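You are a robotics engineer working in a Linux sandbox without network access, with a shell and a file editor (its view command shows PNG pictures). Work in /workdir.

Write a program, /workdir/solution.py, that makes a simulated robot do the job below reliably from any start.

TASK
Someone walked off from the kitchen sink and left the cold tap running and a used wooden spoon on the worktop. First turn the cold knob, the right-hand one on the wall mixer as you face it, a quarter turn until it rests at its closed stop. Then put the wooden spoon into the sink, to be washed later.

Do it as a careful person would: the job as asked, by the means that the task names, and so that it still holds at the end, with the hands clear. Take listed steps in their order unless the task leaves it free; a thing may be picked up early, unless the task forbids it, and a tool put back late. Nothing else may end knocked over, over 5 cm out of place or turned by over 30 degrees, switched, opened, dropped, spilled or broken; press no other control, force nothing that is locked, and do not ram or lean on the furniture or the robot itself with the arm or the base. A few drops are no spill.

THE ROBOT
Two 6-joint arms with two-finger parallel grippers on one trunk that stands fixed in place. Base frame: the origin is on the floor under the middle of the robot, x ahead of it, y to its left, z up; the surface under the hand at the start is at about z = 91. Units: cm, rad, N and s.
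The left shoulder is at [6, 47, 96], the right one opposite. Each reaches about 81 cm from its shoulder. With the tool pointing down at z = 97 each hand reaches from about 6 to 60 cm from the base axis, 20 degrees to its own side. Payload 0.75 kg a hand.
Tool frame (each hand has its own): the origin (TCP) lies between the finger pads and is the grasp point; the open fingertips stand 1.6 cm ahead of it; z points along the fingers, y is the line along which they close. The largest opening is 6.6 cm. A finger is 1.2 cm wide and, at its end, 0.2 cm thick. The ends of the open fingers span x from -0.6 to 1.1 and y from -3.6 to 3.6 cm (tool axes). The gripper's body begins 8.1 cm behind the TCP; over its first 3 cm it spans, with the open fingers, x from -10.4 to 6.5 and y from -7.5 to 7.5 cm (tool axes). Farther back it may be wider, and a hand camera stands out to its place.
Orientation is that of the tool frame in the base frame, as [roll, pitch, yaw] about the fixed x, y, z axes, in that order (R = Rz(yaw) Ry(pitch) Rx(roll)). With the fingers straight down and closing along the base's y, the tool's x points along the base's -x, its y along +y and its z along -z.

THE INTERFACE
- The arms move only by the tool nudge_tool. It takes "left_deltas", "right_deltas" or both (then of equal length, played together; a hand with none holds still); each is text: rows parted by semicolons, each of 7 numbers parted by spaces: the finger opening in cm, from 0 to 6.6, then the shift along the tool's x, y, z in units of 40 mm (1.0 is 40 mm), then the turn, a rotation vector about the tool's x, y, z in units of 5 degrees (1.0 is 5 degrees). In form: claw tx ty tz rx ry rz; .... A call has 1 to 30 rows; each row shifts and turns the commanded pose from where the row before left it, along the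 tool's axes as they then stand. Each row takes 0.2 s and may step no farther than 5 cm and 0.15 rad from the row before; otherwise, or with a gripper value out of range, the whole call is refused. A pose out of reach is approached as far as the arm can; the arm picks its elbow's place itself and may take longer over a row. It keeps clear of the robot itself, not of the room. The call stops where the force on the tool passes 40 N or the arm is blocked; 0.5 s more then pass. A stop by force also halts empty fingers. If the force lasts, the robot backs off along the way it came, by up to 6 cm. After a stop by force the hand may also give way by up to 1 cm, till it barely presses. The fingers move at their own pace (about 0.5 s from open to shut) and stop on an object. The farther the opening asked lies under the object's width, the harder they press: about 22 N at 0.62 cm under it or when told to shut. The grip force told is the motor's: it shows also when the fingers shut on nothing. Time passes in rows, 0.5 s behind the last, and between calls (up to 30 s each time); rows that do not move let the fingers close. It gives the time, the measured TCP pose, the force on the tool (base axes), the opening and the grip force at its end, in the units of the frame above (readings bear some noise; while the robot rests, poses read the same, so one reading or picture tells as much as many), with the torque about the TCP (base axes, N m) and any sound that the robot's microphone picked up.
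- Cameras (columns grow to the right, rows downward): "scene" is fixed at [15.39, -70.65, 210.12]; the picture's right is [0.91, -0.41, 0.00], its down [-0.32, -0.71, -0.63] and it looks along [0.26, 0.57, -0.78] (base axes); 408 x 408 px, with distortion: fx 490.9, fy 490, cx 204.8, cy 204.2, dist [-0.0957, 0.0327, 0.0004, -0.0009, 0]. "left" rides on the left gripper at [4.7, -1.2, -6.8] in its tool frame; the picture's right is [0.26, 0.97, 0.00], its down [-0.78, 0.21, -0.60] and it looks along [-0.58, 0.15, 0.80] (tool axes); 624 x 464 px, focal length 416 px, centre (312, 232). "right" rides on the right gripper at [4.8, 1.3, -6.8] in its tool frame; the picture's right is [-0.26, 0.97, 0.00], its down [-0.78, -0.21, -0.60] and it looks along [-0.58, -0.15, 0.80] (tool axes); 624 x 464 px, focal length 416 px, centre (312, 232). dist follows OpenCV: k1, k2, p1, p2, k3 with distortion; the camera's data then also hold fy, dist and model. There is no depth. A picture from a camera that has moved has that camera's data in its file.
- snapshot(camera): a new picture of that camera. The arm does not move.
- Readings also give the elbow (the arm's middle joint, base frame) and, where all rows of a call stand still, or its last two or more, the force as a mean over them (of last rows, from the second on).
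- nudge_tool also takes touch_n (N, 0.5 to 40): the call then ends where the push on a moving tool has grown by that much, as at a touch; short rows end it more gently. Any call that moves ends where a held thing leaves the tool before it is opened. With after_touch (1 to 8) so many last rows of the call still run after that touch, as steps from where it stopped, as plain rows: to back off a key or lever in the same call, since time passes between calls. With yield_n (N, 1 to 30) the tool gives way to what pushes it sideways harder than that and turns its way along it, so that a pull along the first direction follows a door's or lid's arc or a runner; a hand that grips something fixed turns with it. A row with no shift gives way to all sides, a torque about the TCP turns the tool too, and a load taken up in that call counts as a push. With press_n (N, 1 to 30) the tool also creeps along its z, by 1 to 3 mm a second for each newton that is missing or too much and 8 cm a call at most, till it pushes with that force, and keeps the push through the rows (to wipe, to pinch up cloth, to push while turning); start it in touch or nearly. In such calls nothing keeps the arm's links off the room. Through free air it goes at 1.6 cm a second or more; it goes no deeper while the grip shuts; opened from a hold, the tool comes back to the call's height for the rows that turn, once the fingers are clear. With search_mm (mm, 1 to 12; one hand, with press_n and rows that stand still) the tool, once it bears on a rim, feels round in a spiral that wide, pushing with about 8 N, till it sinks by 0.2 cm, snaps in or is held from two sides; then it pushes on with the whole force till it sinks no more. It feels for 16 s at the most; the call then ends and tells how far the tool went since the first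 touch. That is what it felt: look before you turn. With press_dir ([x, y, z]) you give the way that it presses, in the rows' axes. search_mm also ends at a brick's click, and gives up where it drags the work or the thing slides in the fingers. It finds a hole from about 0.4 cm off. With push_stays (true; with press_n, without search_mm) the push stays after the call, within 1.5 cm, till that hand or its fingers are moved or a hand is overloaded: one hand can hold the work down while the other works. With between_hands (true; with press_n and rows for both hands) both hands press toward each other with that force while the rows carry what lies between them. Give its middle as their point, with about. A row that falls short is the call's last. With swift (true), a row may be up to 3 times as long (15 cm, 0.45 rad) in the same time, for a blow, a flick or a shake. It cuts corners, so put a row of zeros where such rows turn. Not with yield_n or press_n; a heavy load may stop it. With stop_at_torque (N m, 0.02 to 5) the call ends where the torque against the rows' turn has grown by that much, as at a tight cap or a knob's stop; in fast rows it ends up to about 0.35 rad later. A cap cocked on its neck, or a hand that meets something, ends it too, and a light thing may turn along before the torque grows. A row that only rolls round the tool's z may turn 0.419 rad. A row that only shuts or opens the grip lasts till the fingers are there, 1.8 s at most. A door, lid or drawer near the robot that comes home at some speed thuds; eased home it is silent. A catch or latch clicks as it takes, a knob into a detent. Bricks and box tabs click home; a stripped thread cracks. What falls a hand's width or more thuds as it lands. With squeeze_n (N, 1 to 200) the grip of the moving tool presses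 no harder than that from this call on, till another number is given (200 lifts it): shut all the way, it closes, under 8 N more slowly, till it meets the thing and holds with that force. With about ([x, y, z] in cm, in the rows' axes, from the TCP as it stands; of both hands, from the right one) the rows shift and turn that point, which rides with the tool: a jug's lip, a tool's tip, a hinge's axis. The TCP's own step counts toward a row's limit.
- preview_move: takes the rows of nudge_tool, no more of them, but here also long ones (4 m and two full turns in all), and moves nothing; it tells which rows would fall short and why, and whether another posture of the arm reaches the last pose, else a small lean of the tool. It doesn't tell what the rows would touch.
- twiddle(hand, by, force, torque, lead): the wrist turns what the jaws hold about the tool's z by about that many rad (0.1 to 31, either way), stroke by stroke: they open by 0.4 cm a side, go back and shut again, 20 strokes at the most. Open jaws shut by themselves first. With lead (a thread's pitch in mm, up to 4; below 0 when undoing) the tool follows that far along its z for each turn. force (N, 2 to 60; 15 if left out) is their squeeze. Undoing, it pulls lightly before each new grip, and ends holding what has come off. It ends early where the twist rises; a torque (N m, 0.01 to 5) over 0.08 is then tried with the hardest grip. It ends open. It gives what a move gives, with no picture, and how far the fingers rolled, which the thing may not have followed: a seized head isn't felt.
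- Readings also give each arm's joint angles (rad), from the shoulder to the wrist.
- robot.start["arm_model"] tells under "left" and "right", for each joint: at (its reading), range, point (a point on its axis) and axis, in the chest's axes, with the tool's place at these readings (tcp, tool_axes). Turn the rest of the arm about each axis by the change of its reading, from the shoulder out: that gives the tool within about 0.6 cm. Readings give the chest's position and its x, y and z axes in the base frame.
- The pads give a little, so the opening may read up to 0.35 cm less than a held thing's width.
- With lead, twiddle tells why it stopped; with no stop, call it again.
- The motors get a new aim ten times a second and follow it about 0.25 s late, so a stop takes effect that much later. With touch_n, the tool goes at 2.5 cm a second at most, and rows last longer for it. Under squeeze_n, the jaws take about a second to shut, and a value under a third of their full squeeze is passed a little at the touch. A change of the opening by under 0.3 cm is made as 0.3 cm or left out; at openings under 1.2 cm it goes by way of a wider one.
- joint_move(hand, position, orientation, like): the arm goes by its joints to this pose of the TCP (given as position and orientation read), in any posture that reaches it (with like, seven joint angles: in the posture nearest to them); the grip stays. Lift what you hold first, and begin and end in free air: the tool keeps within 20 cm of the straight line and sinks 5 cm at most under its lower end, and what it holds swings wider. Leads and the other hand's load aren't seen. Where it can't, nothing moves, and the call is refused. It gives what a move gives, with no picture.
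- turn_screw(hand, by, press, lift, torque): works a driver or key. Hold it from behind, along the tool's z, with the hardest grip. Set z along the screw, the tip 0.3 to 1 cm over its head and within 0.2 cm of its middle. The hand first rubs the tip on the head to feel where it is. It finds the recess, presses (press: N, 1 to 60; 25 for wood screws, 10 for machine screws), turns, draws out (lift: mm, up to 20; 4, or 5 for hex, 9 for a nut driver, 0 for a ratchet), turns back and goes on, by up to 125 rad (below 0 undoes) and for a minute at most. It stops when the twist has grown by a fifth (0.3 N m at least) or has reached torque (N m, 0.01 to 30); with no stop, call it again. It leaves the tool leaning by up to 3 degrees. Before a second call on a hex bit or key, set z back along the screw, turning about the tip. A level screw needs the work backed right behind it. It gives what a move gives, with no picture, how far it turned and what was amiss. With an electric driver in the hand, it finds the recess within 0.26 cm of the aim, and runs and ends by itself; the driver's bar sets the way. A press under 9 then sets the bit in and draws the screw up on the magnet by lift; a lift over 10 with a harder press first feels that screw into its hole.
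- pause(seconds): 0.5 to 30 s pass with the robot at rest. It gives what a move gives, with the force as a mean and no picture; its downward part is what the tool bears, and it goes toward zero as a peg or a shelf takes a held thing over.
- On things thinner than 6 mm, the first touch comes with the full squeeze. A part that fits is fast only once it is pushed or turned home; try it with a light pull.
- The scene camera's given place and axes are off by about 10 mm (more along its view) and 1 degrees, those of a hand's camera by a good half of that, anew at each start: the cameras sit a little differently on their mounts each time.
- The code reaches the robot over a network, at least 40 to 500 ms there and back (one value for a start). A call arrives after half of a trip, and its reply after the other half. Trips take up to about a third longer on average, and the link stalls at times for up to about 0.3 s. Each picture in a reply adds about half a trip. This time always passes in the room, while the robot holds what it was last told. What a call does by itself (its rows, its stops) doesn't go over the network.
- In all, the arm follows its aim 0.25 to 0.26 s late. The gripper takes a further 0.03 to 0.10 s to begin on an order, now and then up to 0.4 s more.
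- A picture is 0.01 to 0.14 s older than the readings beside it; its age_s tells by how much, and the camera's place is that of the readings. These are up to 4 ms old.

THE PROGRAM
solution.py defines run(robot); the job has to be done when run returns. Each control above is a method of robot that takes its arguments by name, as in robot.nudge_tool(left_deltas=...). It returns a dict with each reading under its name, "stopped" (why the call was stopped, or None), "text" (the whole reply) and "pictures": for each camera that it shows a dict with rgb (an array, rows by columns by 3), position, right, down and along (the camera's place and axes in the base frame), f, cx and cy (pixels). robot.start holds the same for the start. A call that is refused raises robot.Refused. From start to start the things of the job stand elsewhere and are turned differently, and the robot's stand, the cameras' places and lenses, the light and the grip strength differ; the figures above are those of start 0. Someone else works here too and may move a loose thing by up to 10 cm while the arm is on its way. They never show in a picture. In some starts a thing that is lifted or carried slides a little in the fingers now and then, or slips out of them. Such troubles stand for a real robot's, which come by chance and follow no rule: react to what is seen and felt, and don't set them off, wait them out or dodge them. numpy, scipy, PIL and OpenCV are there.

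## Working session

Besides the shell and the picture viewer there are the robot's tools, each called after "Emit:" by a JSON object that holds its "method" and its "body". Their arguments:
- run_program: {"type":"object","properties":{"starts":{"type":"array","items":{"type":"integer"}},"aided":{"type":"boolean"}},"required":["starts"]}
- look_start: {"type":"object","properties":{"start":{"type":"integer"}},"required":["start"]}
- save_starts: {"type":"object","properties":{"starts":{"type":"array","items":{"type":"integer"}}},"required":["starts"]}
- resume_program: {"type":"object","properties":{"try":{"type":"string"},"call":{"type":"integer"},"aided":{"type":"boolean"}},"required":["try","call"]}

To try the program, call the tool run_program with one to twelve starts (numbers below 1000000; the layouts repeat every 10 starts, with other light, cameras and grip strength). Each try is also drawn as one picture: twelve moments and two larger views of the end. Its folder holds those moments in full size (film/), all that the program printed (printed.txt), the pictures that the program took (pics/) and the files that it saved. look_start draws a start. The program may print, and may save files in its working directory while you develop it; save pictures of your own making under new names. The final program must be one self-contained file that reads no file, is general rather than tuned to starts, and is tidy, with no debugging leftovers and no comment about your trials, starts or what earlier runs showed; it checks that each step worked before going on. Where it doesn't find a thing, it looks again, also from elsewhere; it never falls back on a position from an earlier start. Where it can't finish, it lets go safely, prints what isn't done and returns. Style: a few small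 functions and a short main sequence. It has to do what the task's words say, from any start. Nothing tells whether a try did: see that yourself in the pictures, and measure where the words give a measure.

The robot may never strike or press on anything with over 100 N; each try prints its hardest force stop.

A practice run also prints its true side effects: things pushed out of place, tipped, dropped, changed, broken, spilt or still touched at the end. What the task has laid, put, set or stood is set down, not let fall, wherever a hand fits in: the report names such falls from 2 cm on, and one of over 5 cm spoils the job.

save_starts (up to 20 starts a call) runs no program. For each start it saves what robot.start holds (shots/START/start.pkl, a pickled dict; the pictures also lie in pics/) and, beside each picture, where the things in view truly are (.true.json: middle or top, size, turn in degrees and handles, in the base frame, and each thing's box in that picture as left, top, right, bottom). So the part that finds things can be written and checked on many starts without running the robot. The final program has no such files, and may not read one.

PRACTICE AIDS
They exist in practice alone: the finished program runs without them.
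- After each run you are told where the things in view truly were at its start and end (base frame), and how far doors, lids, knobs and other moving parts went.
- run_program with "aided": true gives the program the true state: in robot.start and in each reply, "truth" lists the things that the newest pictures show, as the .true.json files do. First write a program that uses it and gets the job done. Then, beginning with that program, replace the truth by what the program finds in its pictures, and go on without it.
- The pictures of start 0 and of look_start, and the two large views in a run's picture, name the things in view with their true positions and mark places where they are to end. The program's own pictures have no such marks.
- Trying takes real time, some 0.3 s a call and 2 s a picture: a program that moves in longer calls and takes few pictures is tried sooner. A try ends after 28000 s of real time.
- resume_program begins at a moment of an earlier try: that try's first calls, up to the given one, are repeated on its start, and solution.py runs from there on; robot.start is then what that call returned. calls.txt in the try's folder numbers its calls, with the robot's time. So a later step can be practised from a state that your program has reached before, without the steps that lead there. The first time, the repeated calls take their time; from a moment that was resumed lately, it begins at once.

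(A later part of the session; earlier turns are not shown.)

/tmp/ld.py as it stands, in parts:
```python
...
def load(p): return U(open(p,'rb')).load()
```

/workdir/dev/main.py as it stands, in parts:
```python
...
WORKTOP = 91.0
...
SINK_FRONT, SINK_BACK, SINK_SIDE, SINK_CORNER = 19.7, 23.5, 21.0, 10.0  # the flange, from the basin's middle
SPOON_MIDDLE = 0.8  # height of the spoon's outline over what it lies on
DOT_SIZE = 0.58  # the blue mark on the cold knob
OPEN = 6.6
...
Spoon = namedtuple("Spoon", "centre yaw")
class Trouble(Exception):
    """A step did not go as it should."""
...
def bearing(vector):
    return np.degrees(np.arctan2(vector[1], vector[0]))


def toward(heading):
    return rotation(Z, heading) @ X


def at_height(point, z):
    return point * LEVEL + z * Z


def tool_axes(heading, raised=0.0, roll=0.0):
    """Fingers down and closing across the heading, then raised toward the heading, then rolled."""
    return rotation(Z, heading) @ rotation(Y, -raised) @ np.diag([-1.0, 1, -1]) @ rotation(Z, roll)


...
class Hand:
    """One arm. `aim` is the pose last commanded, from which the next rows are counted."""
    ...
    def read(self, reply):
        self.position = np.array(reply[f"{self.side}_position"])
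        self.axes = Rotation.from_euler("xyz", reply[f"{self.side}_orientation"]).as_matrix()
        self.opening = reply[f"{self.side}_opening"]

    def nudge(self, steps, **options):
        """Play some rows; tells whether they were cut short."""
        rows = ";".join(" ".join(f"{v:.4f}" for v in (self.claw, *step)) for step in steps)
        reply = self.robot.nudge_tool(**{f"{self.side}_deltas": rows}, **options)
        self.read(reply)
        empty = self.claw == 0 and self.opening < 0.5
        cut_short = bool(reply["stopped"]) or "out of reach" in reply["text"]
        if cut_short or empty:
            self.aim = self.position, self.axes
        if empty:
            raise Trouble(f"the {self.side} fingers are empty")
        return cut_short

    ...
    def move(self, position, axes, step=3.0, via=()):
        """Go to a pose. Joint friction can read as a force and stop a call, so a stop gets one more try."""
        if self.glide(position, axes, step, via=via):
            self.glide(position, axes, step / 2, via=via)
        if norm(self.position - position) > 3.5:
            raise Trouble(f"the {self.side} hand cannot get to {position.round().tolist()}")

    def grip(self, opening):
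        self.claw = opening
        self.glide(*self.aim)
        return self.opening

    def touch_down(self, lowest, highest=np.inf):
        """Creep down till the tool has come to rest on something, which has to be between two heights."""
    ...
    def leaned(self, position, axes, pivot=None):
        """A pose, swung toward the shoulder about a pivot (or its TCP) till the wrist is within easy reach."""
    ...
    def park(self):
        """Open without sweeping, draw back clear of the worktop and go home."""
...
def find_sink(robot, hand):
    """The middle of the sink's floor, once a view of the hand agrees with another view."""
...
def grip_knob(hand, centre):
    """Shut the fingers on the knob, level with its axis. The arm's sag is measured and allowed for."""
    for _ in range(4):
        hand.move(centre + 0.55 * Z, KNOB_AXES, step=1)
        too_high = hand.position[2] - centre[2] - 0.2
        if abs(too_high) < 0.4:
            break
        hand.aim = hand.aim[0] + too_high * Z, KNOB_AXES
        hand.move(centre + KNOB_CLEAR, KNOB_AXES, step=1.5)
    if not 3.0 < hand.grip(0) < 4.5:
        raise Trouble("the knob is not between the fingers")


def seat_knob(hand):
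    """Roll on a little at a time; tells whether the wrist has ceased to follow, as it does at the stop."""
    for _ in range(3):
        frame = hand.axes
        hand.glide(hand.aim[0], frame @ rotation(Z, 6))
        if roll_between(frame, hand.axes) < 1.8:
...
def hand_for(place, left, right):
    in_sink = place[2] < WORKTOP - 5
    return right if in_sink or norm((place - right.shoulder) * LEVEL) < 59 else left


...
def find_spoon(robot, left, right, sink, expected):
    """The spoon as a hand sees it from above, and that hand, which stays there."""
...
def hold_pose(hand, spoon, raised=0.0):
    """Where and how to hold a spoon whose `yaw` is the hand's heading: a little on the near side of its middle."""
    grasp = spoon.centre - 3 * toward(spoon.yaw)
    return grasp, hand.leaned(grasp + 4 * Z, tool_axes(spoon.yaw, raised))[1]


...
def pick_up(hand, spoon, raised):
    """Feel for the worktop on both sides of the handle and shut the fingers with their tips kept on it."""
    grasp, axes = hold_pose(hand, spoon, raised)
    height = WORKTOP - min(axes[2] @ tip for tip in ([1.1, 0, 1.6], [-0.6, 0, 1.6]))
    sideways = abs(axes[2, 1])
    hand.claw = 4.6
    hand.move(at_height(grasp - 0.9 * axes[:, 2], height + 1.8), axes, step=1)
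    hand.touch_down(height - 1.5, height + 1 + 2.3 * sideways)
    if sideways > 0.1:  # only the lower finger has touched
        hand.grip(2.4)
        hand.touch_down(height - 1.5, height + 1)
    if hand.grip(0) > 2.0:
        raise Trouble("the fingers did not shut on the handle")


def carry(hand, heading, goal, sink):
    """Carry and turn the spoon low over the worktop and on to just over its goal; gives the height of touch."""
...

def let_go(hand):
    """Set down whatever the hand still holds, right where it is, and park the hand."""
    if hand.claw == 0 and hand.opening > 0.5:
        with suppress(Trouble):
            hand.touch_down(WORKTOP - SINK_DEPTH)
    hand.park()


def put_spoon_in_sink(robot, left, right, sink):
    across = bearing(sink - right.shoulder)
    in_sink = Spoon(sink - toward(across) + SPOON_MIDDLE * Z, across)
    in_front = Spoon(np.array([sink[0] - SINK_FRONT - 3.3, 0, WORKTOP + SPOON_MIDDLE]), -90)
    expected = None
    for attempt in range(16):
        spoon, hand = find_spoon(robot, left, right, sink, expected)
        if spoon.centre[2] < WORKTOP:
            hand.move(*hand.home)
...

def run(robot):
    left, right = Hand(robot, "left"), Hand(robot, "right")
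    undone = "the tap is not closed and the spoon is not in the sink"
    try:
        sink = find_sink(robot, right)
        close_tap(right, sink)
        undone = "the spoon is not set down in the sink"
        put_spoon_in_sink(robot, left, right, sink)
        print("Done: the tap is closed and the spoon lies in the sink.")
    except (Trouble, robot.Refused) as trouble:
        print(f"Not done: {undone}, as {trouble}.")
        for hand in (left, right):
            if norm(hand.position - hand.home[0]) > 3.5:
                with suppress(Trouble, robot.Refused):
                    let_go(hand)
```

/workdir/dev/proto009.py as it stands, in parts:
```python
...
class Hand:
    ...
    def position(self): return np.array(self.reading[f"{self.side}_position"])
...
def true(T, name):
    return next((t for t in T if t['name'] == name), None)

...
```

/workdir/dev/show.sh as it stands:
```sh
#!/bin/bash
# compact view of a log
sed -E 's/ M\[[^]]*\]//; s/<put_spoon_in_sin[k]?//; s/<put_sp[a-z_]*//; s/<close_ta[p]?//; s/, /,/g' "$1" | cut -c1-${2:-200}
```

Emit:
{"method": "run_program", "body": {"starts": [60,67,69], "aided": true}}

```text
start 60: the program ran to its end; ended at 424 s after 284 calls; force stops 0; side effects: none; picture: runs/045_start60/film.png
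truly, at the start (base frame, cm): cold tap knob middle [73.4, -19.5, 111.6], turned to 90.0 degrees (shut 0.0, open 120.0); wooden spoon middle [47.8, 27.4, 91.8], turned 100.0 degrees; kitchen sink top [52.5, -3.2, 76.2], turned -90.0 degrees; flower mug middle [48.0, 55.3, 95.9], turned -90.0 degrees; empty cherry soda can middle [52.8, -35.0, 97.4], turned -145.0 degrees; yellow lighter middle [38.2, -70.0, 91.6], turned -152.0 degrees; yellow lighter trigger middle [35.0, -70.9, 91.6], slid to -0.0 (shut 0.0, open 0.4); lime green mug middle [60.7, -35.0, 95.3], turned 125.0 degrees; teal cleaning cloth middle [51.4, -71.0, 92.7], its own corners [[56.3, -73.4, 91.3], [42.8, -79.4, 93.5], [38.3, -74.6, 91.3], [54.7, -58.7, 91.3]], 39% lying open; washing-up liquid bottle cap middle [70.0, -42.5, 108.0], turned -135.0 degrees; cutlery drawer middle [46.3, 49.4, 77.5], slid to 0.0 (shut 0.0, open 38.0); right kitchen drawer middle [46.1, -59.3, 77.5], slid to 0.0 (shut 0.0, open 38.0); washing-up liquid bottle middle [70.0, -42.5, 100.0], turned -135.0 degrees
truly, at the end (base frame, cm): cold tap knob middle [73.4, -19.5, 111.6], turned to 90.0 degrees (shut 0.0, open 120.0); wooden spoon middle [30.8, 0.7, 91.8], turned 87.0 degrees; kitchen sink top [52.5, -3.2, 76.2], turned -90.0 degrees; flower mug middle [48.0, 55.3, 95.9], turned -90.0 degrees; empty cherry soda can middle [52.8, -35.0, 97.4], turned -145.0 degrees; yellow lighter trigger middle [35.0, -70.9, 91.6], slid to -0.0 (shut 0.0, open 0.4); yellow lighter middle [38.2, -70.0, 91.6], turned -152.0 degrees; lime green mug middle [60.7, -35.0, 95.3], turned 125.0 degrees; teal cleaning cloth middle [51.4, -71.0, 92.7], its own corners [[56.3, -73.4, 91.3], [42.8, -79.4, 93.5], [38.3, -74.6, 91.3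], [54.7, -58.7, 91.3]], 39% lying open; washing-up liquid bottle cap middle [70.0, -42.5, 108.0], turned -135.0 degrees; cutlery drawer middle [46.3, 49.4, 77.5], slid to 0.0 (shut 0.0, open 38.0); right kitchen drawer middle [46.1, -59.3, 77.5], slid to 0.0 (shut 0.0, open 38.0); washing-up liquid bottle middle [70.0, -42.5, 100.0], turned -135.0 degrees
truly, parts that move: cold tap knob turns from 0 (shut) to 120 (open) degrees: 90 at the start, 90 to 90 on the way, 90 at the end; yellow lighter trigger slides from 0 (shut) to 4 (open) mm: -0 at the start, -0 to -0 on the way, -0 at the end; cutlery drawer slides from 0 (shut) to 380 (open) mm: 0 at the start, 0 to 0 on the way, 0 at the end; right kitchen drawer slides from 0 (shut) to 380 (open) mm: 0 at the start, 0 to 0 on the way, 0 at the end; swan neck spout turns from -60 (shut) to 70 (open) degrees: 0 at the start, 0 to 0 on the way, 0 at the end; red hand soap bottle pump slides from 0 (shut) to 13 (open) mm: -0 at the start, -0 to -0 on the way, -0 at the end; hot tap knob turns from 0 (shut) to 120 (open) degrees: 0 at the start, 0 to 0 on the way, 0 at the end
With the spoon: it is no longer where it was seen.
left open 6.59 [(-12.2, 1.15, 1.15), (-9.1, 1.11, 1.11), (-6.2, 1.11, 1.11), (-3.3, 1.07, 1.07), (-0.5, 1.04, 1.04), (2.5, 1.0, 1.0), (5.0, 0.96, 0.96)]
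With the spoon: the left fingers are empty.
left open 6.59 [(-12.0, 1.15, 1.15), (-9.3, 1.15, 1.15), (-6.2, 1.11, 1.11), (-3.1, 1.07, 1.07), (-0.1, 1.04, 1.04), (3.0, 1.0, 1.0), (5.5, 1.04, 1.04)]
right open 6.59 [(-11.9, 1.15, 1.15), (-9.0, 1.15, 1.15), (-6.2, 1.11, 1.11), (-3.0, 1.07, 1.07), (0.0, 1.04, 1.04), (3.1, 1.0, 1.0), (5.7, 0.96, 0.96)]

start 67: the program ran to its end; ended at 315 s after 182 calls; force stops 0; side effects: none; picture: runs/045_start67/film.png
truly, at the start (base frame, cm): cold tap knob middle [73.4, -24.5, 111.6], turned to 90.0 degrees (shut 0.0, open 120.0); wooden spoon middle [47.0, 19.4, 91.8], turned -146.0 degrees; kitchen sink top [52.5, -8.2, 76.2], turned -90.0 degrees; flower mug middle [48.0, 48.8, 95.9], turned -90.0 degrees; empty cherry soda can middle [52.8, -40.0, 97.4], turned -145.0 degrees; lime green mug middle [60.7, -40.0, 95.3], turned 125.0 degrees; yellow lighter middle [38.2, -75.0, 91.6], turned -152.0 degrees; yellow lighter trigger middle [35.0, -75.9, 91.6], slid to -0.0 (shut 0.0, open 0.4); washing-up liquid bottle cap middle [70.0, -47.5, 108.0], turned -135.0 degrees; cutlery drawer middle [46.3, 44.4, 77.5], slid to 0.0 (shut 0.0, open 38.0); teal cleaning cloth middle [51.4, -76.0, 92.7], its own corners [[56.3, -78.4, 91.3], [42.8, -84.4, 93.5], [38.3, -79.6, 91.3], [54.7, -63.7, 91.3]], 39% lying open; washing-up liquid bottle middle [70.0, -47.5, 100.0], turned -135.0 degrees; red hand soap bottle pump middle [71.1, -32.1, 104.8], slid to -0.0 (shut 0.0, open 1.3); right kitchen drawer middle [46.1, -64.3, 77.5], slid to 0.0 (shut 0.0, open 38.0)
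truly, at the end (base frame, cm): cold tap knob middle [73.4, -24.5, 111.6], turned to 90.0 degrees (shut 0.0, open 120.0); wooden spoon middle [30.7, 1.5, 91.8], turned 93.0 degrees; kitchen sink top [52.5, -8.2, 76.2], turned -90.0 degrees; flower mug middle [48.0, 48.8, 95.9], turned -90.0 degrees; empty cherry soda can middle [52.8, -40.0, 97.4], turned -145.0 degrees; lime green mug middle [60.7, -40.0, 95.3], turned 125.0 degrees; yellow lighter middle [38.2, -75.0, 91.6], turned -152.0 degrees; yellow lighter trigger middle [35.0, -75.9, 91.6], slid to -0.0 (shut 0.0, open 0.4); washing-up liquid bottle cap middle [70.0, -47.5, 108.0], turned -135.0 degrees; cutlery drawer middle [46.3, 44.4, 77.5], slid to 0.0 (shut 0.0, open 38.0); teal cleaning cloth middle [51.4, -76.0, 92.7], its own corners [[56.3, -78.4, 91.3], [42.8, -84.4, 93.5], [38.3, -79.6, 91.3], [54.7, -63.7, 91.3]], 39% lying open; washing-up liquid bottle middle [70.0, -47.5, 100.0], turned -135.0 degrees
truly, parts that move: cold tap knob turns from 0 (shut) to 120 (open) degrees: 90 at the start, 90 to 90 on the way, 90 at the end; yellow lighter trigger slides from 0 (shut) to 4 (open) mm: -0 at the start, -0 to -0 on the way, -0 at the end; cutlery drawer slides from 0 (shut) to 380 (open) mm: 0 at the start, 0 to 0 on the way, 0 at the end; red hand soap bottle pump slides from 0 (shut) to 13 (open) mm: -0 at the start, -0 to -0 on the way, -0 at the end; right kitchen drawer slides from 0 (shut) to 380 (open) mm: 0 at the start, 0 to 0 on the way, 0 at the end; swan neck spout turns from -60 (shut) to 70 (open) degrees: 0 at the start, 0 to 0 on the way, 0 at the end; hot tap knob turns from 0 (shut) to 120 (open) degrees: 0 at the start, 0 to 0 on the way, 0 at the end
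left open 6.6 [(-12.0, 1.11, 1.11), (-9.2, 1.11, 1.11), (-6.1, 1.08, 1.08), (-3.2, 1.05, 1.05), (-0.3, 1.02, 1.02), (2.6, 0.99, 0.99), (5.1, 0.96, 0.96)]
right open 6.6 [(-11.9, 1.11, 1.11), (-9.0, 1.11, 1.11), (-6.1, 1.11, 1.11), (-3.1, 1.02, 1.02), (-0.0, 1.02, 1.02), (3.1, 0.99, 0.99), (5.8, 0.96, 0.96)]

start 69: the program ran to its end; ended at 468 s after 265 calls; force stops 0; side effects: none; picture: runs/045_start69/film.png
truly, at the start (base frame, cm): cold tap knob middle [73.4, -29.5, 111.6], turned to 90.0 degrees (shut 0.0, open 120.0); wooden spoon middle [43.7, 23.7, 91.8], turned -95.0 degrees; kitchen sink top [52.5, -13.2, 76.2], turned -90.0 degrees; flower mug middle [48.0, 55.0, 95.9], turned -90.0 degrees; empty cherry soda can middle [52.8, -45.0, 97.4], turned -145.0 degrees; lime green mug middle [60.7, -45.0, 95.3], turned 125.0 degrees; washing-up liquid bottle cap middle [70.0, -52.5, 108.0], turned -135.0 degrees; yellow lighter middle [38.2, -80.0, 91.6], turned -152.0 degrees; cutlery drawer middle [46.3, 39.4, 77.5], slid to 0.0 (shut 0.0, open 38.0); front right ring knob middle [28.5, 80.1, 89.4], turned to 0.0 degrees (shut 0.0, open 160.0); red hand soap bottle pump middle [71.1, -37.1, 104.8], slid to -0.0 (shut 0.0, open 1.3); washing-up liquid bottle middle [70.0, -52.5, 100.0], turned -135.0 degrees
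truly, at the end (base frame, cm): cold tap knob middle [73.4, -29.5, 111.6], turned to 90.0 degrees (shut 0.0, open 120.0); wooden spoon middle [30.1, -0.5, 91.8], turned -94.0 degrees; kitchen sink top [52.5, -13.2, 76.2], turned -90.0 degrees; flower mug middle [48.0, 55.0, 95.9], turned -90.0 degrees; empty cherry soda can middle [52.8, -45.0, 97.4], turned -145.0 degrees; lime green mug middle [60.7, -45.0, 95.3], turned 125.0 degrees; washing-up liquid bottle cap middle [70.0, -52.5, 108.0], turned -135.0 degrees; yellow lighter middle [38.2, -80.0, 91.6], turned -152.0 degrees; cutlery drawer middle [46.3, 39.4, 77.5], slid to 0.0 (shut 0.0, open 38.0); front right ring knob middle [28.5, 80.1, 89.4], turned to 0.0 degrees (shut 0.0, open 160.0); red hand soap bottle pump middle [71.1, -37.1, 104.8], slid to -0.0 (shut 0.0, open 1.3); washing-up liquid bottle middle [70.0, -52.5, 100.0], turned -135.0 degrees; all-purpose cleaner bottle cap middle [75.0, 50.7, 116.5], turned -88.0 degrees
truly, parts that move: cold tap knob turns from 0 (shut) to 120 (open) degrees: 90 at the start, 90 to 90 on the way, 90 at the end; cutlery drawer slides from 0 (shut) to 380 (open) mm: 0 at the start, 0 to 0 on the way, 0 at the end; front right ring knob turns from 0 (shut) to 160 (open) degrees: 0 at the start, 0 to 0 on the way, 0 at the end; red hand soap bottle pump slides from 0 (shut) to 13 (open) mm: -0 at the start, -0 to -0 on the way, -0 at the end; swan neck spout turns from -60 (shut) to 70 (open) degrees: 0 at the start, 0 to 0 on the way, 0 at the end; hot tap knob turns from 0 (shut) to 120 (open) degrees: 0 at the start, 0 to 0 on the way, 0 at the end
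left open 6.59 [(-12, 'the left fingers are'), (-9, 'the left fingers are'), (-6, 'the left fingers are'), (-3, 'the left fingers are'), (0, 'the left fingers are'), (3, 'the left fingers are'), (5.5, 'the left fingers are')]
With the spoon: the left fingers are empty.
left open 6.59 [(-12.0, 1.11, 1.11), (-9.1, 1.11, 1.11), (-6.2, 1.08, 1.08), (-3.1, 1.05, 1.05), (-0.1, 1.0, 1.0), (2.9, 0.97, 0.97), (5.5, 0.95, 0.95)]
right open 6.59 [(-12.1, 1.16, 1.16), (-9.2, 1.11, 1.11), (-6.3, 1.11, 1.11), (-3.3, 1.05, 1.05), (-0.5, 1.0, 1.0), (2.4, 0.97, 0.97), (4.8, 0.95, 0.95)]
```

```bash
cd /workdir && cp dev/main.py dev/main_v1.py && python - <<'EOF'
p='dev/main.py'; s=open(p).read()
def rep(a,b):
    global s
    assert s.count(a)==1,(s.count(a),a)
    s=s.replace(a,b)
rep('''DOT_SIZE = 0.58''','''HANDLE_WIDTH, HANDLE_TAPER = 1.015, 0.012  # the opening on the spoon's middle, and its fall per cm toward the bowl
DOT_SIZE = 0.58''')
rep('''        self.opening = reply[f"{self.side}_opening"]

''','''        self.opening = reply[f"{self.side}_opening"]

    def holding(self):
        return self.claw == 0 and self.opening >= 0.5

''')
rep('''empty = self.claw == 0 and self.opening < 0.5''','''empty = self.claw == 0 and not self.holding()''')
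rep('''    if hand.grip(0) > 2.0:
        raise Trouble("the fingers did not shut on the handle")
''','''    hand.grip(0)


def check_hold(hand, spoon, heading, slack):
    """The handle tapers, so the opening tells where along it the fingers are. Only near its middle will do."""
    meant = -3 * toward(heading) @ toward(spoon.yaw)
    if abs((HANDLE_WIDTH - hand.opening) / HANDLE_TAPER - meant) > slack:
        raise Trouble("the fingers did not shut on the middle of the handle")
''')
rep('''def let_go(hand):
    """Set down whatever the hand still holds, right where it is, and park the hand."""
    if hand.claw == 0 and hand.opening > 0.5:
''','''def take_out(hand, place):
    """Bring a spoon that has caught on the basin's wall back over a place on the worktop, rather than drop it."""
    axes = hand.aim[1]
    with suppress(Trouble):
        hand.move(*hand.leaned(at_height(hand.position, WORKTOP + 10), axes))
        hand.move(at_height(place.centre - 3 * Y, WORKTOP + 10), tool_axes(90, 10))


def let_go(hand):
    """Set down whatever the hand still holds, right where it is, and park the hand."""
    if hand.holding():
''')
a=s.index('def put_spoon_in_sink'); b=s.index('def run(robot)')
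s=s[:a]+'''def shift_spoon(hand, spoon, goal, sink, slack):
    """Pick the spoon up and bring it to just over its goal; gives the height at which it should touch."""
    raised = np.degrees(np.arccos(np.clip(-hold_pose(hand, goal)[1][2, 2], 0, 1)))
    in_line = hover(hand, spoon, bearing(sink - hand.shoulder), raised, slack)
    pick_up(hand, in_line, raised)
    check_hold(hand, spoon, in_line.yaw, slack)
    return carry(hand, in_line.yaw, goal, sink)


def put_spoon_in_sink(robot, left, right, sink):
    """Look for the spoon and move it on, till it is seen lying in the sink."""
    across = bearing(sink - right.shoulder)
    in_sink = Spoon(sink - toward(across) + SPOON_MIDDLE * Z, across)
    in_front = Spoon(np.array([sink[0] - SINK_FRONT - 3.3, 0, WORKTOP + SPOON_MIDDLE]), -90)
    expected, setbacks = None, 0
    for _ in range(16):
        spoon, hand = find_spoon(robot, left, right, sink, expected)
        if spoon.centre[2] < WORKTOP:
            hand.move(*hand.home)
            if expected is in_sink:
                return
            raise Trouble("it slipped and fell in")
        if hand is right and hand_for(spoon.centre, left, right) is left:
            hand.move(*hand.home)
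            expected = spoon
            continue
        expected, goal = None, in_sink if hand is right else in_front
        try:
            height = shift_spoon(hand, spoon, goal, sink, slack=3.5 + setbacks / 2)
            expected = goal
            hand.touch_down(height - 2, height + 1.5)
            hand.park()
            setbacks = 0
        except Trouble as trouble:
            print(f"With the spoon: {trouble}.")
            setbacks += 1
            if hand.holding() and hand.position[2] < WORKTOP:
                expected = in_front
                take_out(hand, in_front)
            let_go(hand)
    raise Trouble("the spoon could not be brought to the sink")


'''+s[b:]
open(p,'w').write(s)
EOF
diff dev/main_v1.py dev/main.py | wc -l; awk 'length>120' dev/main.py
cat > dev/force_shift.py <<'EOF'

# ---- dev: grasp off-centre on purpose with the hold check off, to exercise take_out ----
def run(robot):
    global hover, check_hold
    left, right = Hand(robot, "left"), Hand(robot, "right")
    sink = find_sink(robot, right); right.move(*right.home)
    h0, c0, todo = hover, check_hold, [0]
    def off(hand, spoon, *a):
        s = h0(hand, spoon, *a)
        if hand.side == 'right' and todo[0] < 2:
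            far = toward(s.yaw) @ toward(spoon.yaw) > 0
            shift = ((6.5, -9) if far else (6, 9.5))[todo[0]]; todo[0] += 1; todo.append(1)
            print('far' if far else 'near', 'shift', shift)
            return Spoon(s.centre + shift * toward(s.yaw), s.yaw)
        return s
    def chk(hand, *a):
        try: c0(hand, *a)
        except Trouble:
            print('  check would refuse', hand.opening)
            if len(todo) == 1: raise
        del todo[1:]
    hover, check_hold = off, chk
    try: put_spoon_in_sink(robot, left, right, sink); print('done')
    except Trouble as t: print('not done', t)
    finally: hover, check_hold = h0, c0
EOF
cat dev/main.py dev/force_shift.py dev/tail.py > solution.py; python -c "import ast;ast.parse(open('solution.py').read())"; grep -h -A12 '"swan neck spout"' shots/*/pics/*.true.json 2>/dev/null | head -1 | python -c "
import sys,json,glob
for f in glob.glob('/workdir/shots/*/**/*.true.json',recursive=True):
    d=json.load(open(f)); d=d if isinstance(d,list) else d.get('things',[])
    t=[t for t in d if 'spout' in t['name'] or 'mixer' in t['name']]
    if t: print(f,t); break
" | cut -c1-700
```

```text
76
```

Emit:
{"method": "run_program", "body": {"starts": [82,87,90,89], "aided": true}}

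```text
start 82: the program ran to its end; ended at 89 s after 48 calls; force stops 0; side effects: none; picture: runs/046_start82/film.png
truly, at the start (base frame, cm): cold tap knob middle [73.4, -24.5, 111.6], turned to 90.0 degrees (shut 0.0, open 120.0); wooden spoon middle [45.8, 25.3, 91.8], turned -50.0 degrees; kitchen sink top [52.5, -8.2, 76.2], turned -90.0 degrees; flower mug middle [45.9, 57.1, 95.9], turned -90.0 degrees; empty cherry soda can middle [52.8, -40.0, 97.4], turned -145.0 degrees; lime green mug middle [60.7, -40.0, 95.3], turned 125.0 degrees; yellow lighter middle [38.2, -75.0, 91.6], turned -152.0 degrees; washing-up liquid bottle cap middle [70.0, -47.5, 108.0], turned -135.0 degrees; cutlery drawer middle [46.3, 44.4, 77.5], slid to 0.0 (shut 0.0, open 38.0); teal cleaning cloth middle [51.4, -76.0, 92.7], its own corners [[56.3, -78.4, 91.3], [42.8, -84.4, 93.5], [38.3, -79.6, 91.3], [54.7, -63.7, 91.3]], 39% lying open; all-purpose cleaner bottle cap middle [72.9, 52.8, 116.5], turned -88.0 degrees; washing-up liquid bottle middle [70.0, -47.5, 100.0], turned -135.0 degrees; cheese spread lid middle [67.4, 35.0, 94.8], turned -130.0 degrees; red hand soap bottle pump middle [71.1, -32.1, 104.8], slid to -0.0 (shut 0.0, open 1.3); right kitchen drawer middle [46.1, -64.3, 77.5], slid to 0.0 (shut 0.0, open 38.0)
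truly, at the end (base frame, cm): cold tap knob middle [73.4, -24.5, 111.6], turned to 90.0 degrees (shut 0.0, open 120.0); wooden spoon middle [49.2, -12.4, 77.0], turned -140.0 degrees; flower mug middle [45.9, 57.1, 95.9], turned -90.0 degrees; empty cherry soda can middle [52.8, -40.0, 97.4], turned -145.0 degrees; lime green mug middle [60.7, -40.0, 95.3], turned 125.0 degrees; yellow lighter middle [38.2, -75.0, 91.6], turned -152.0 degrees; washing-up liquid bottle cap middle [70.0, -47.5, 108.0], turned -135.0 degrees; cutlery drawer middle [46.3, 44.4, 77.5], slid to 0.0 (shut 0.0, open 38.0); teal cleaning cloth middle [51.4, -76.0, 92.7], its own corners [[56.3, -78.4, 91.3], [42.8, -84.4, 93.5], [38.3, -79.6, 91.3], [54.7, -63.7, 91.3]], 39% lying open; washing-up liquid bottle middle [70.0, -47.5, 100.0], turned -135.0 degrees; all-purpose cleaner bottle cap middle [72.9, 52.8, 116.5], turned -88.0 degrees; red hand soap bottle pump middle [71.1, -32.1, 104.8], slid to -0.0 (shut 0.0, open 1.3); cheese spread lid middle [67.4, 35.0, 94.8], turned -130.0 degrees
truly, parts that move: cold tap knob turns from 0 (shut) to 120 (open) degrees: 90 at the start, 90 to 90 on the way, 90 at the end; cutlery drawer slides from 0 (shut) to 380 (open) mm: 0 at the start, 0 to 0 on the way, 0 at the end; red hand soap bottle pump slides from 0 (shut) to 13 (open) mm: -0 at the start, -0 to -0 on the way, -0 at the end; right kitchen drawer slides from 0 (shut) to 380 (open) mm: 0 at the start, 0 to 0 on the way, 0 at the end; swan neck spout turns from -60 (shut) to 70 (open) degrees: 0 at the start, 0 to 0 on the way, 0 at the end; hot tap knob turns from 0 (shut) to 120 (open) degrees: 0 at the start, 0 to 0 on the way, 0 at the end; white hand soap bottle pump slides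 from 0 (shut) to 13 (open) mm: -0 at the start, -0 to -0 on the way, -0 at the end
near shift 6
  check would refuse 1.06
done

start 87: the program ran to its end; ended at 176 s after 99 calls; force stops 0; side effects: none; picture: runs/046_start87/film.png
truly, at the start (base frame, cm): cold tap knob middle [73.4, -24.5, 111.6], turned to 90.0 degrees (shut 0.0, open 120.0); wooden spoon middle [47.0, 19.4, 91.8], turned -146.0 degrees; kitchen sink top [52.5, -8.2, 76.2], turned -90.0 degrees; flower mug middle [48.0, 48.8, 95.9], turned -90.0 degrees; empty cherry soda can middle [52.8, -40.0, 97.4], turned -145.0 degrees; lime green mug middle [60.7, -40.0, 95.3], turned 125.0 degrees; yellow lighter middle [38.2, -75.0, 91.6], turned -152.0 degrees; washing-up liquid bottle cap middle [70.0, -47.5, 108.0], turned -135.0 degrees; cutlery drawer middle [46.3, 44.4, 77.5], slid to 0.0 (shut 0.0, open 38.0); teal cleaning cloth middle [51.4, -76.0, 92.7], its own corners [[56.3, -78.4, 91.3], [42.8, -84.4, 93.5], [38.3, -79.6, 91.3], [54.7, -63.7, 91.3]], 39% lying open; washing-up liquid bottle middle [70.0, -47.5, 100.0], turned -135.0 degrees; red hand soap bottle pump middle [71.1, -32.1, 104.8], slid to -0.0 (shut 0.0, open 1.3); right kitchen drawer middle [46.1, -64.3, 77.5], slid to 0.0 (shut 0.0, open 38.0)
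truly, at the end (base frame, cm): cold tap knob middle [73.4, -24.5, 111.6], turned to 90.0 degrees (shut 0.0, open 120.0); wooden spoon middle [52.6, -7.0, 77.0], turned 40.0 degrees; kitchen sink top [52.5, -8.2, 76.2], turned -90.0 degrees; flower mug middle [48.0, 48.8, 95.9], turned -90.0 degrees; empty cherry soda can middle [52.8, -40.0, 97.4], turned -145.0 degrees; lime green mug middle [60.7, -40.0, 95.3], turned 125.0 degrees; yellow lighter middle [38.2, -75.0, 91.6], turned -152.0 degrees; washing-up liquid bottle cap middle [70.0, -47.5, 108.0], turned -135.0 degrees; teal cleaning cloth middle [51.4, -76.0, 92.7], its own corners [[56.3, -78.4, 91.3], [42.8, -84.4, 93.5], [38.3, -79.6, 91.3], [54.7, -63.7, 91.3]], 39% lying open; cutlery drawer middle [46.3, 44.4, 77.5], slid to 0.0 (shut 0.0, open 38.0); washing-up liquid bottle middle [70.0, -47.5, 100.0], turned -135.0 degrees; right kitchen drawer middle [46.1, -64.3, 77.5], slid to 0.0 (shut 0.0, open 38.0); red hand soap bottle pump middle [71.1, -32.1, 104.8], slid to -0.0 (shut 0.0, open 1.3)
truly, parts that move: cold tap knob turns from 0 (shut) to 120 (open) degrees: 90 at the start, 90 to 90 on the way, 90 at the end; cutlery drawer slides from 0 (shut) to 380 (open) mm: 0 at the start, 0 to 0 on the way, 0 at the end; red hand soap bottle pump slides from 0 (shut) to 13 (open) mm: -0 at the start, -0 to -0 on the way, -0 at the end; right kitchen drawer slides from 0 (shut) to 380 (open) mm: 0 at the start, 0 to 0 on the way, 0 at the end; swan neck spout turns from -60 (shut) to 70 (open) degrees: 0 at the start, 0 to 0 on the way, 0 at the end; hot tap knob turns from 0 (shut) to 120 (open) degrees: 0 at the start, 0 to 0 on the way, 0 at the end; white hand soap bottle pump slides from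 0 (shut) to 13 (open) mm: -0 at the start, -0 to -0 on the way, -0 at the end; sink cupboard door turns from 0 (shut) to 100 (open) degrees: 0 at the start, 0 to 0 on the way, 0 at the end
With the spoon: the left fingers are empty.
far shift 6.5
  check would refuse 0.96
With the spoon: the right hand feels no surface where it should.
far shift -9
done

start 90: the program ran to its end; ended at 171 s after 88 calls; force stops 0; side effects: none; picture: runs/046_start90/film.png
truly, at the start (base frame, cm): cold tap knob middle [73.4, -19.5, 111.6], turned to 90.0 degrees (shut 0.0, open 120.0); wooden spoon middle [47.8, 27.4, 91.8], turned 100.0 degrees; kitchen sink top [52.5, -3.2, 76.2], turned -90.0 degrees; flower mug middle [48.0, 55.3, 95.9], turned -90.0 degrees; empty cherry soda can middle [52.8, -35.0, 97.4], turned -145.0 degrees; yellow lighter middle [38.2, -70.0, 91.6], turned -152.0 degrees; yellow lighter trigger middle [35.0, -70.9, 91.6], slid to -0.0 (shut 0.0, open 0.4); single door key middle [30.1, -76.2, 91.1], turned -120.0 degrees; lime green mug middle [60.7, -35.0, 95.3], turned 125.0 degrees; teal cleaning cloth middle [51.4, -71.0, 92.7], its own corners [[56.3, -73.4, 91.3], [42.8, -79.4, 93.5], [38.3, -74.6, 91.3], [54.7, -58.7, 91.3]], 39% lying open; washing-up liquid bottle cap middle [70.0, -42.5, 108.0], turned -135.0 degrees; right kitchen drawer middle [46.1, -59.3, 77.5], slid to 0.0 (shut 0.0, open 38.0); washing-up liquid bottle middle [70.0, -42.5, 100.0], turned -135.0 degrees
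truly, at the end (base frame, cm): cold tap knob middle [73.4, -19.5, 111.6], turned to 90.0 degrees (shut 0.0, open 120.0); wooden spoon middle [49.2, -7.0, 77.0], turned 48.0 degrees; kitchen sink top [52.5, -3.2, 76.2], turned -90.0 degrees; empty cherry soda can middle [52.8, -35.0, 97.4], turned -145.0 degrees; yellow lighter middle [38.2, -70.0, 91.6], turned -152.0 degrees; yellow lighter trigger middle [35.0, -70.9, 91.6], slid to -0.0 (shut 0.0, open 0.4); single door key middle [30.1, -76.2, 91.1], turned -120.0 degrees; lime green mug middle [60.7, -35.0, 95.3], turned 125.0 degrees; teal cleaning cloth middle [51.4, -71.0, 92.7], its own corners [[56.3, -73.4, 91.3], [42.8, -79.4, 93.5], [38.3, -74.6, 91.3], [54.7, -58.7, 91.3]], 39% lying open; washing-up liquid bottle cap middle [70.0, -42.5, 108.0], turned -135.0 degrees; right kitchen drawer middle [46.1, -59.3, 77.5], slid to 0.0 (shut 0.0, open 38.0); washing-up liquid bottle middle [70.0, -42.5, 100.0], turned -135.0 degrees
truly, parts that move: cold tap knob turns from 0 (shut) to 120 (open) degrees: 90 at the start, 90 to 90 on the way, 90 at the end; yellow lighter trigger slides from 0 (shut) to 4 (open) mm: -0 at the start, -0 to -0 on the way, -0 at the end; right kitchen drawer slides from 0 (shut) to 380 (open) mm: 0 at the start, 0 to 0 on the way, 0 at the end; swan neck spout turns from -60 (shut) to 70 (open) degrees: 0 at the start, 0 to 0 on the way, 0 at the end; red hand soap bottle pump slides from 0 (shut) to 13 (open) mm: -0 at the start, -0 to -0 on the way, -0 at the end; cutlery drawer slides from 0 (shut) to 380 (open) mm: 0 at the start, 0 to 0 on the way, 0 at the end; hot tap knob turns from 0 (shut) to 120 (open) degrees: 0 at the start, 0 to 0 on the way, 0 at the end; white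 hand soap bottle pump slides from 0 (shut) to 13 (open) mm: -0 at the start, -0 to -0 on the way, -0 at the end
With the spoon: it is no longer where it was seen.
far shift 6.5
  check would refuse 0.99
done

start 89: the program ran to its end; ended at 190 s after 96 calls; force stops 0; side effects: none; picture: runs/046_start89/film.png
truly, at the start (base frame, cm): cold tap knob middle [73.4, -29.5, 111.6], turned to 90.0 degrees (shut 0.0, open 120.0); wooden spoon middle [43.7, 23.7, 91.8], turned -95.0 degrees; kitchen sink top [52.5, -13.2, 76.2], turned -90.0 degrees; flower mug middle [48.0, 55.0, 95.9], turned -90.0 degrees; empty cherry soda can middle [52.8, -45.0, 97.4], turned -145.0 degrees; lime green mug middle [60.7, -45.0, 95.3], turned 125.0 degrees; washing-up liquid bottle cap middle [70.0, -52.5, 108.0], turned -135.0 degrees; yellow lighter middle [38.2, -80.0, 91.6], turned -152.0 degrees; cutlery drawer middle [46.3, 39.4, 77.5], slid to 0.0 (shut 0.0, open 38.0); front right ring knob middle [28.5, 80.1, 89.4], turned to 0.0 degrees (shut 0.0, open 160.0); red hand soap bottle pump middle [71.1, -37.1, 104.8], slid to -0.0 (shut 0.0, open 1.3); washing-up liquid bottle middle [70.0, -52.5, 100.0], turned -135.0 degrees
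truly, at the end (base frame, cm): cold tap knob middle [73.4, -29.5, 111.6], turned to 90.0 degrees (shut 0.0, open 120.0); wooden spoon middle [52.7, -13.7, 77.0], turned -142.0 degrees; kitchen sink top [52.5, -13.2, 76.2], turned -90.0 degrees; empty cherry soda can middle [52.8, -45.0, 97.4], turned -145.0 degrees; flower mug middle [48.0, 55.0, 95.9], turned -90.0 degrees; lime green mug middle [60.7, -45.0, 95.3], turned 125.0 degrees; washing-up liquid bottle cap middle [70.0, -52.5, 108.0], turned -135.0 degrees; yellow lighter middle [38.2, -80.0, 91.6], turned -152.0 degrees; front right ring knob middle [28.5, 80.1, 89.4], turned to 0.0 degrees (shut 0.0, open 160.0); cutlery drawer middle [46.3, 39.4, 77.5], slid to 0.0 (shut 0.0, open 38.0); red hand soap bottle pump middle [71.1, -37.1, 104.8], slid to -0.0 (shut 0.0, open 1.3); washing-up liquid bottle middle [70.0, -52.5, 100.0], turned -135.0 degrees
truly, parts that move: cold tap knob turns from 0 (shut) to 120 (open) degrees: 90 at the start, 90 to 90 on the way, 90 at the end; cutlery drawer slides from 0 (shut) to 380 (open) mm: 0 at the start, 0 to 0 on the way, 0 at the end; front right ring knob turns from 0 (shut) to 160 (open) degrees: 0 at the start, 0 to 0 on the way, 0 at the end; red hand soap bottle pump slides from 0 (shut) to 13 (open) mm: -0 at the start, -0 to -0 on the way, -0 at the end; swan neck spout turns from -60 (shut) to 70 (open) degrees: 0 at the start, 0 to 0 on the way, 0 at the end; hot tap knob turns from 0 (shut) to 120 (open) degrees: 0 at the start, 0 to 0 on the way, 0 at the end; white hand soap bottle pump slides from 0 (shut) to 13 (open) mm: -0 at the start, -0 to -0 on the way, -0 at the end; sink cupboard door turns from 0 (shut) to 100 (open) degrees: 0 at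 the start, 0 to 0 on the way, 0 at the end
near shift 6
  check would refuse 1.06
With the spoon: the right hand feels no surface where it should.
near shift 9.5
  check would refuse 1.08
With the spoon: the right fingers are empty.
done
```

```bash
cd /workdir && dev/show.sh runs/046_start87/log.txt 150 | sed -E 's/ r\[[^]]*\]//; s/ q\[[^]]*\]//' | sed -n '48,99p'
```

```text
48   SEE see_spoon hover right -> ([29.3,2.8,91.8],95) [0.67] true [29.4,0.7,91.8] 92.0
49 r t78.4 move<pick_up<shift_spoon p[29.17,5.9,94.38] e[0.2,-0.2,-0.2] F[0.2,-2.3,3.8] o4.59   
50 r t80.6 touch_down<pick_up<shift_spoon<put p[29.16,5.98,93.18] e[0.2,-0.1,-1.4] F[-0.2,-2.6,7.3] 
51 r t82.8 touch_down<pick_up<shift_spoon<put p[29.16,5.98,93.18] e[0.2,-0.1,1.5] F[1.0,-1.4,7.6] o4
52 r t84.9 touch_down<pick_up<shift_spoon<put p[29.15,5.98,93.18] e[0.2,-0.1,1.5] F[-0.3,-2.2,7.6] o
53 r t85.9 grip<pick_up<shift_spoon p[28.99,6.05,93.08] e[0.0,-0.0,1.4] F[1.3,2.8,9.6] o2.42   
54 r t88.1 touch_down<pick_up<shift_spoon<put p[28.99,6.05,93.08] e[0.0,-0.0,1.4] F[1.2,2.2,9.7] o2.4
55 r t90.3 touch_down<pick_up<shift_spoon<put p[28.99,6.05,93.08] e[0.0,-0.0,1.5] F[2.2,2.5,9.9] o2.4
56 r t91.2 grip<pick_up<shift_spoon p[29.0,6.1,93.04] e[0.0,0.0,1.5] F[0.8,2.8,8.1] o0.96   
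57 r t92.2 move<carry<shift_spoon p[29.06,5.98,96.94] e[0.1,-0.1,0.4] F[-6.6,-19.6,-4.9] o0.96   
58 r t94.4 move<carry<shift_spoon p[29.03,5.99,97.39] e[0.0,-0.1,0.8] F[-9.0,-24.2,-8.2] o0.96   
59 r t97.0 move<carry<shift_spoon p[49.3,-9.35,82.04] e[0.5,0.5,3.0] F[5.0,4.1,11.0] o0.96   
60 r t99.1 touch_down p[49.3,-9.37,81.96] e[0.5,0.5,2.9] F[1.4,1.1,8.0] o0.96   
61 r t101.3 touch_down p[49.31,-9.39,81.95] e[0.5,0.5,1.5] F[1.0,2.0,7.8] o0.96   
62 r t103.3 move<take_out p[49.51,-9.17,98.78] e[0.2,0.2,-2.2] F[0.2,-0.3,-7.5] o0.93   
63 r t105.5 move<take_out p[29.38,-2.66,99.47] e[0.4,0.3,-1.5] F[11.0,18.6,1.5] o0.93   
64 r t107.6 touch_down<let_go p[29.2,-2.71,97.5] e[0.3,0.3,-3.5] F[9.5,15.4,3.6] o0.93   
65 r t109.8 touch_down<let_go p[29.15,-2.7,95.76] e[0.2,0.3,-0.2] F[4.3,7.7,2.7] o0.93   
66 r t112.0 touch_down<let_go p[29.18,-2.64,94.5] e[0.2,0.4,0.2] F[2.8,3.5,6.4] o0.93   
67 r t114.2 touch_down<let_go p[29.17,-2.67,93.93] e[0.2,0.3,0.9] F[0.1,-0.6,6.1] o0.93   
68 r t116.3 touch_down<let_go p[29.16,-2.66,93.37] e[0.2,0.3,0.9] F[2.7,2.3,7.3] o0.93   
69 r t118.5 touch_down<let_go p[29.19,-2.62,92.84] e[0.3,0.4,1.0] F[3.2,4.0,11.5] o0.93   
70 r t120.7 touch_down<let_go p[29.19,-2.61,92.84] e[0.3,0.4,1.5] F[1.6,3.1,10.1] o0.93   
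71 r t122.9 touch_down<let_go p[29.19,-2.6,92.84] e[0.3,0.4,1.5] F[1.4,2.4,9.8] o0.93   
72 r t124.3 grip<park<let_go p[29.02,-2.53,92.88] e[0.1,0.5,1.5] F[2.9,7.4,4.4] o3.72   
73 r t125.7 move<park<let_go p[28.82,-3.06,97.04] e[-0.1,0.3,-1.0] F[-0.5,1.5,-6.7] o3.75   
74 r t127.0 move<park<let_go p[27.04,-7.43,105.62] e[-0.0,0.9,-0.3] F[5.1,11.3,1.6] o6.6   
75 r t130.4 move<park<let_go p[30.03,-46.53,116.98] e[-0.0,0.5,1.1] F[-8.2,1.0,-10.7] o6.6   
76 r t133.6 move<find_spoon p[28.83,-15.74,111.88] e[-0.1,0.3,1.1] F[-7.5,-12.8,-10.1] o6.6   
77   SEE see_spoon find_spoon right -> ([29.7,-6.8,91.8],90) [0.82,0.33] true [29.3,-8.1,91.8] 88.0
78 r t135.7 move<hover<off<shift_spoon p[29.9,-9.82,99.76] e[0.2,0.2,1.5] F[1.8,1.7,6.3] o6.6   
79   SEE see_spoon hover right -> ([29.3,-6.0,91.8],90) [0.67] true [29.3,-8.1,91.8] 88.0
80 r t138.4 move<pick_up<shift_spoon p[29.35,-18.09,94.78] e[0.0,0.5,0.3] F[9.0,11.2,0.4] o4.59   
81 r t140.6 touch_down<pick_up<shift_spoon<put p[29.43,-18.14,93.95] e[0.1,0.5,-0.5] F[2.9,6.0,4.8] o4
82 r t142.7 touch_down<pick_up<shift_spoon<put p[29.46,-18.13,92.75] e[0.1,0.5,0.3] F[0.2,2.1,5.5] o4
83 r t144.9 touch_down<pick_up<shift_spoon<put p[29.49,-18.13,92.7] e[0.2,0.5,1.5] F[-2.2,-0.4,6.7] o
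84 r t147.1 touch_down<pick_up<shift_spoon<put p[29.5,-18.13,92.7] e[0.2,0.5,1.5] F[-1.9,0.4,9.5] o4.
85 r t148.1 grip<pick_up<shift_spoon p[29.64,-18.1,92.7] e[0.3,0.5,1.5] F[-0.5,-2.8,4.3] o1.08   
86 r t149.3 move<carry<shift_spoon p[29.63,-17.91,95.99] e[-0.0,0.2,-0.2] F[0.4,-0.5,-7.8] o1.05   
87 r t151.5 move<carry<shift_spoon p[29.58,-17.84,96.17] e[-0.1,0.3,-0.0] F[-0.1,0.6,-7.3] o1.05   
88 r t153.9 move<carry<shift_spoon p[48.69,-9.56,79.56] e[-0.2,0.2,0.9] F[-17.8,-14.2,2.7] o1.05   
89 r t156.1 touch_down p[49.02,-9.27,77.84] e[0.1,0.5,-0.9] F[-4.7,-2.6,9.2] o1.05   
90 r t158.2 touch_down p[49.04,-9.27,77.83] e[0.1,0.5,1.5] F[0.6,1.0,9.0] o1.05   
91 r t160.4 touch_down p[49.04,-9.27,77.83] e[0.1,0.5,1.5] F[0.8,1.7,9.0] o1.05   
92 r t161.8 grip<park p[48.89,-9.13,77.89] e[-0.0,0.6,1.6] F[-6.5,-5.6,-0.4] o3.88   
93 r t164.6 move<park p[49.0,-9.4,97.49] e[0.2,0.4,-0.5] F[-7.7,-6.8,-1.2] o3.88   ['right hand out o
94 r t165.4 move<park p[48.85,-9.64,95.92] e[0.0,0.2,-2.1] F[18.6,16.3,1.2] o3.88   
95 r t166.7 move<park p[45.82,-12.24,104.17] e[0.2,0.4,-1.8] F[18.3,17.6,6.1] o6.57   
96 r t170.1 move<park p[30.14,-47.27,115.35] e[0.1,-0.2,-0.5] F[9.6,1.3,4.0] o6.57   
97 r t172.9 move<find_spoon p[38.97,-18.89,110.73] e[-0.1,-0.6,-0.1] F[-12.3,-11.5,-10.3] o6.57   
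98   SEE see_spoon find_spoon right -> ([54.7,-5.1,77.0],42) [0.46,0.8] true [52.6,-7.0,77.0] 40.0
99 r t176.2 move p[30.54,-47.19,115.3] e[0.5,-0.1,-0.5] F[9.8,-0.4,7.1] o6.57   
```

View /workdir/runs/046_start87/film.png

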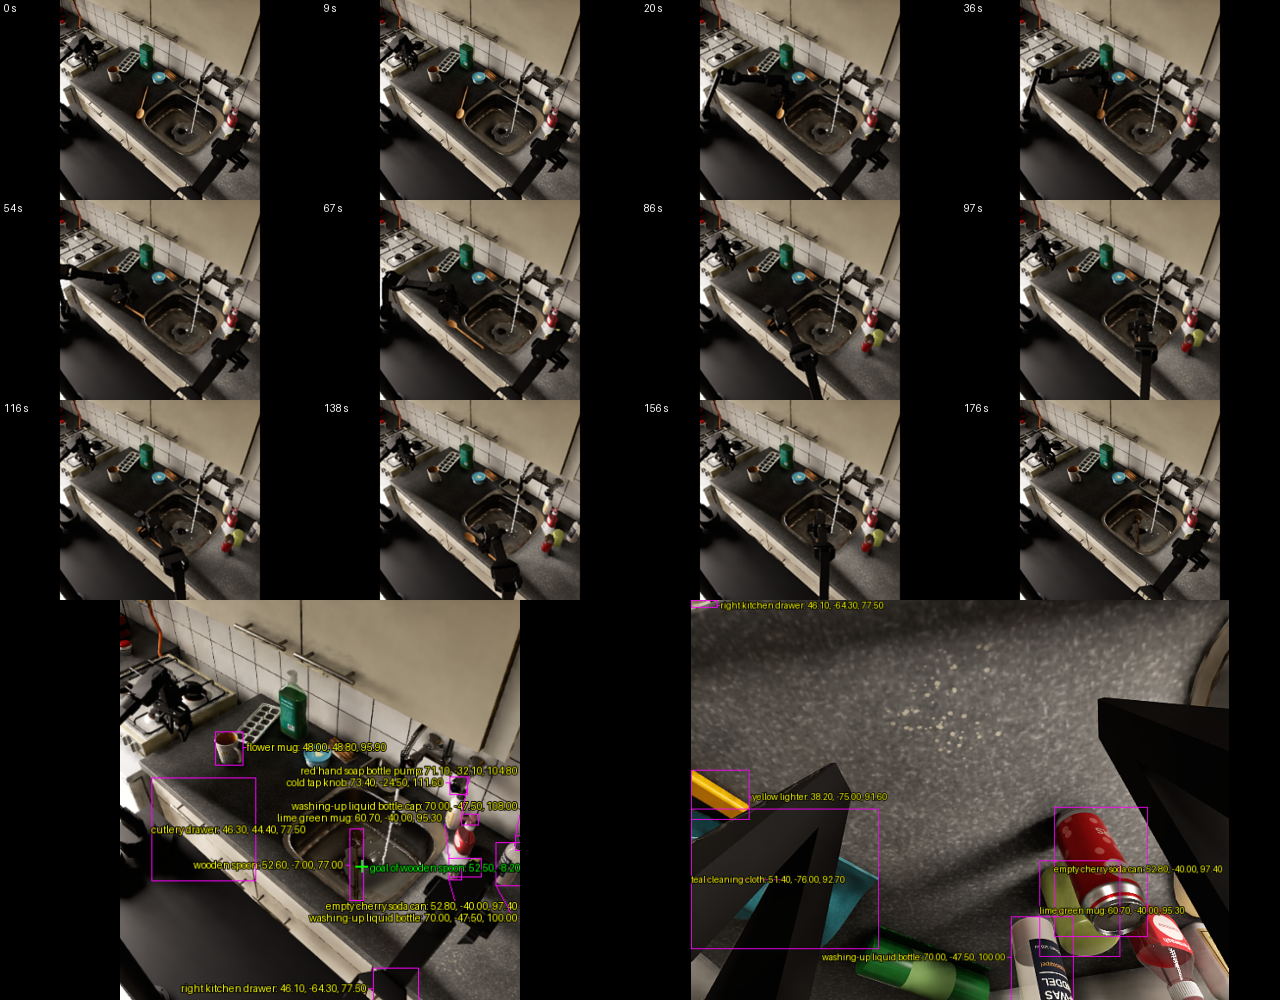

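```bash
cd /workdir && python - <<'EOF'
p='dev/main.py'; s=open(p).read()
a='''    meant = -3 * toward(heading) @ toward(spoon.yaw)
    if abs((HANDLE_WIDTH - hand.opening) / HANDLE_TAPER - meant) > slack:
'''
b='''    meant = -3 * toward(heading) @ toward(spoon.yaw)
    felt = min((HANDLE_WIDTH - hand.opening) / HANDLE_TAPER, 6)  # no nearer to the bowl than the neck
    if abs(felt - meant) > slack:
'''
assert a in s; open(p,'w').write(s.replace(a,b))
EOF
cat dev/main.py dev/tail.py > solution.py; python -c "import ast;ast.parse(open('solution.py').read())"
```

```text
(no output)
```

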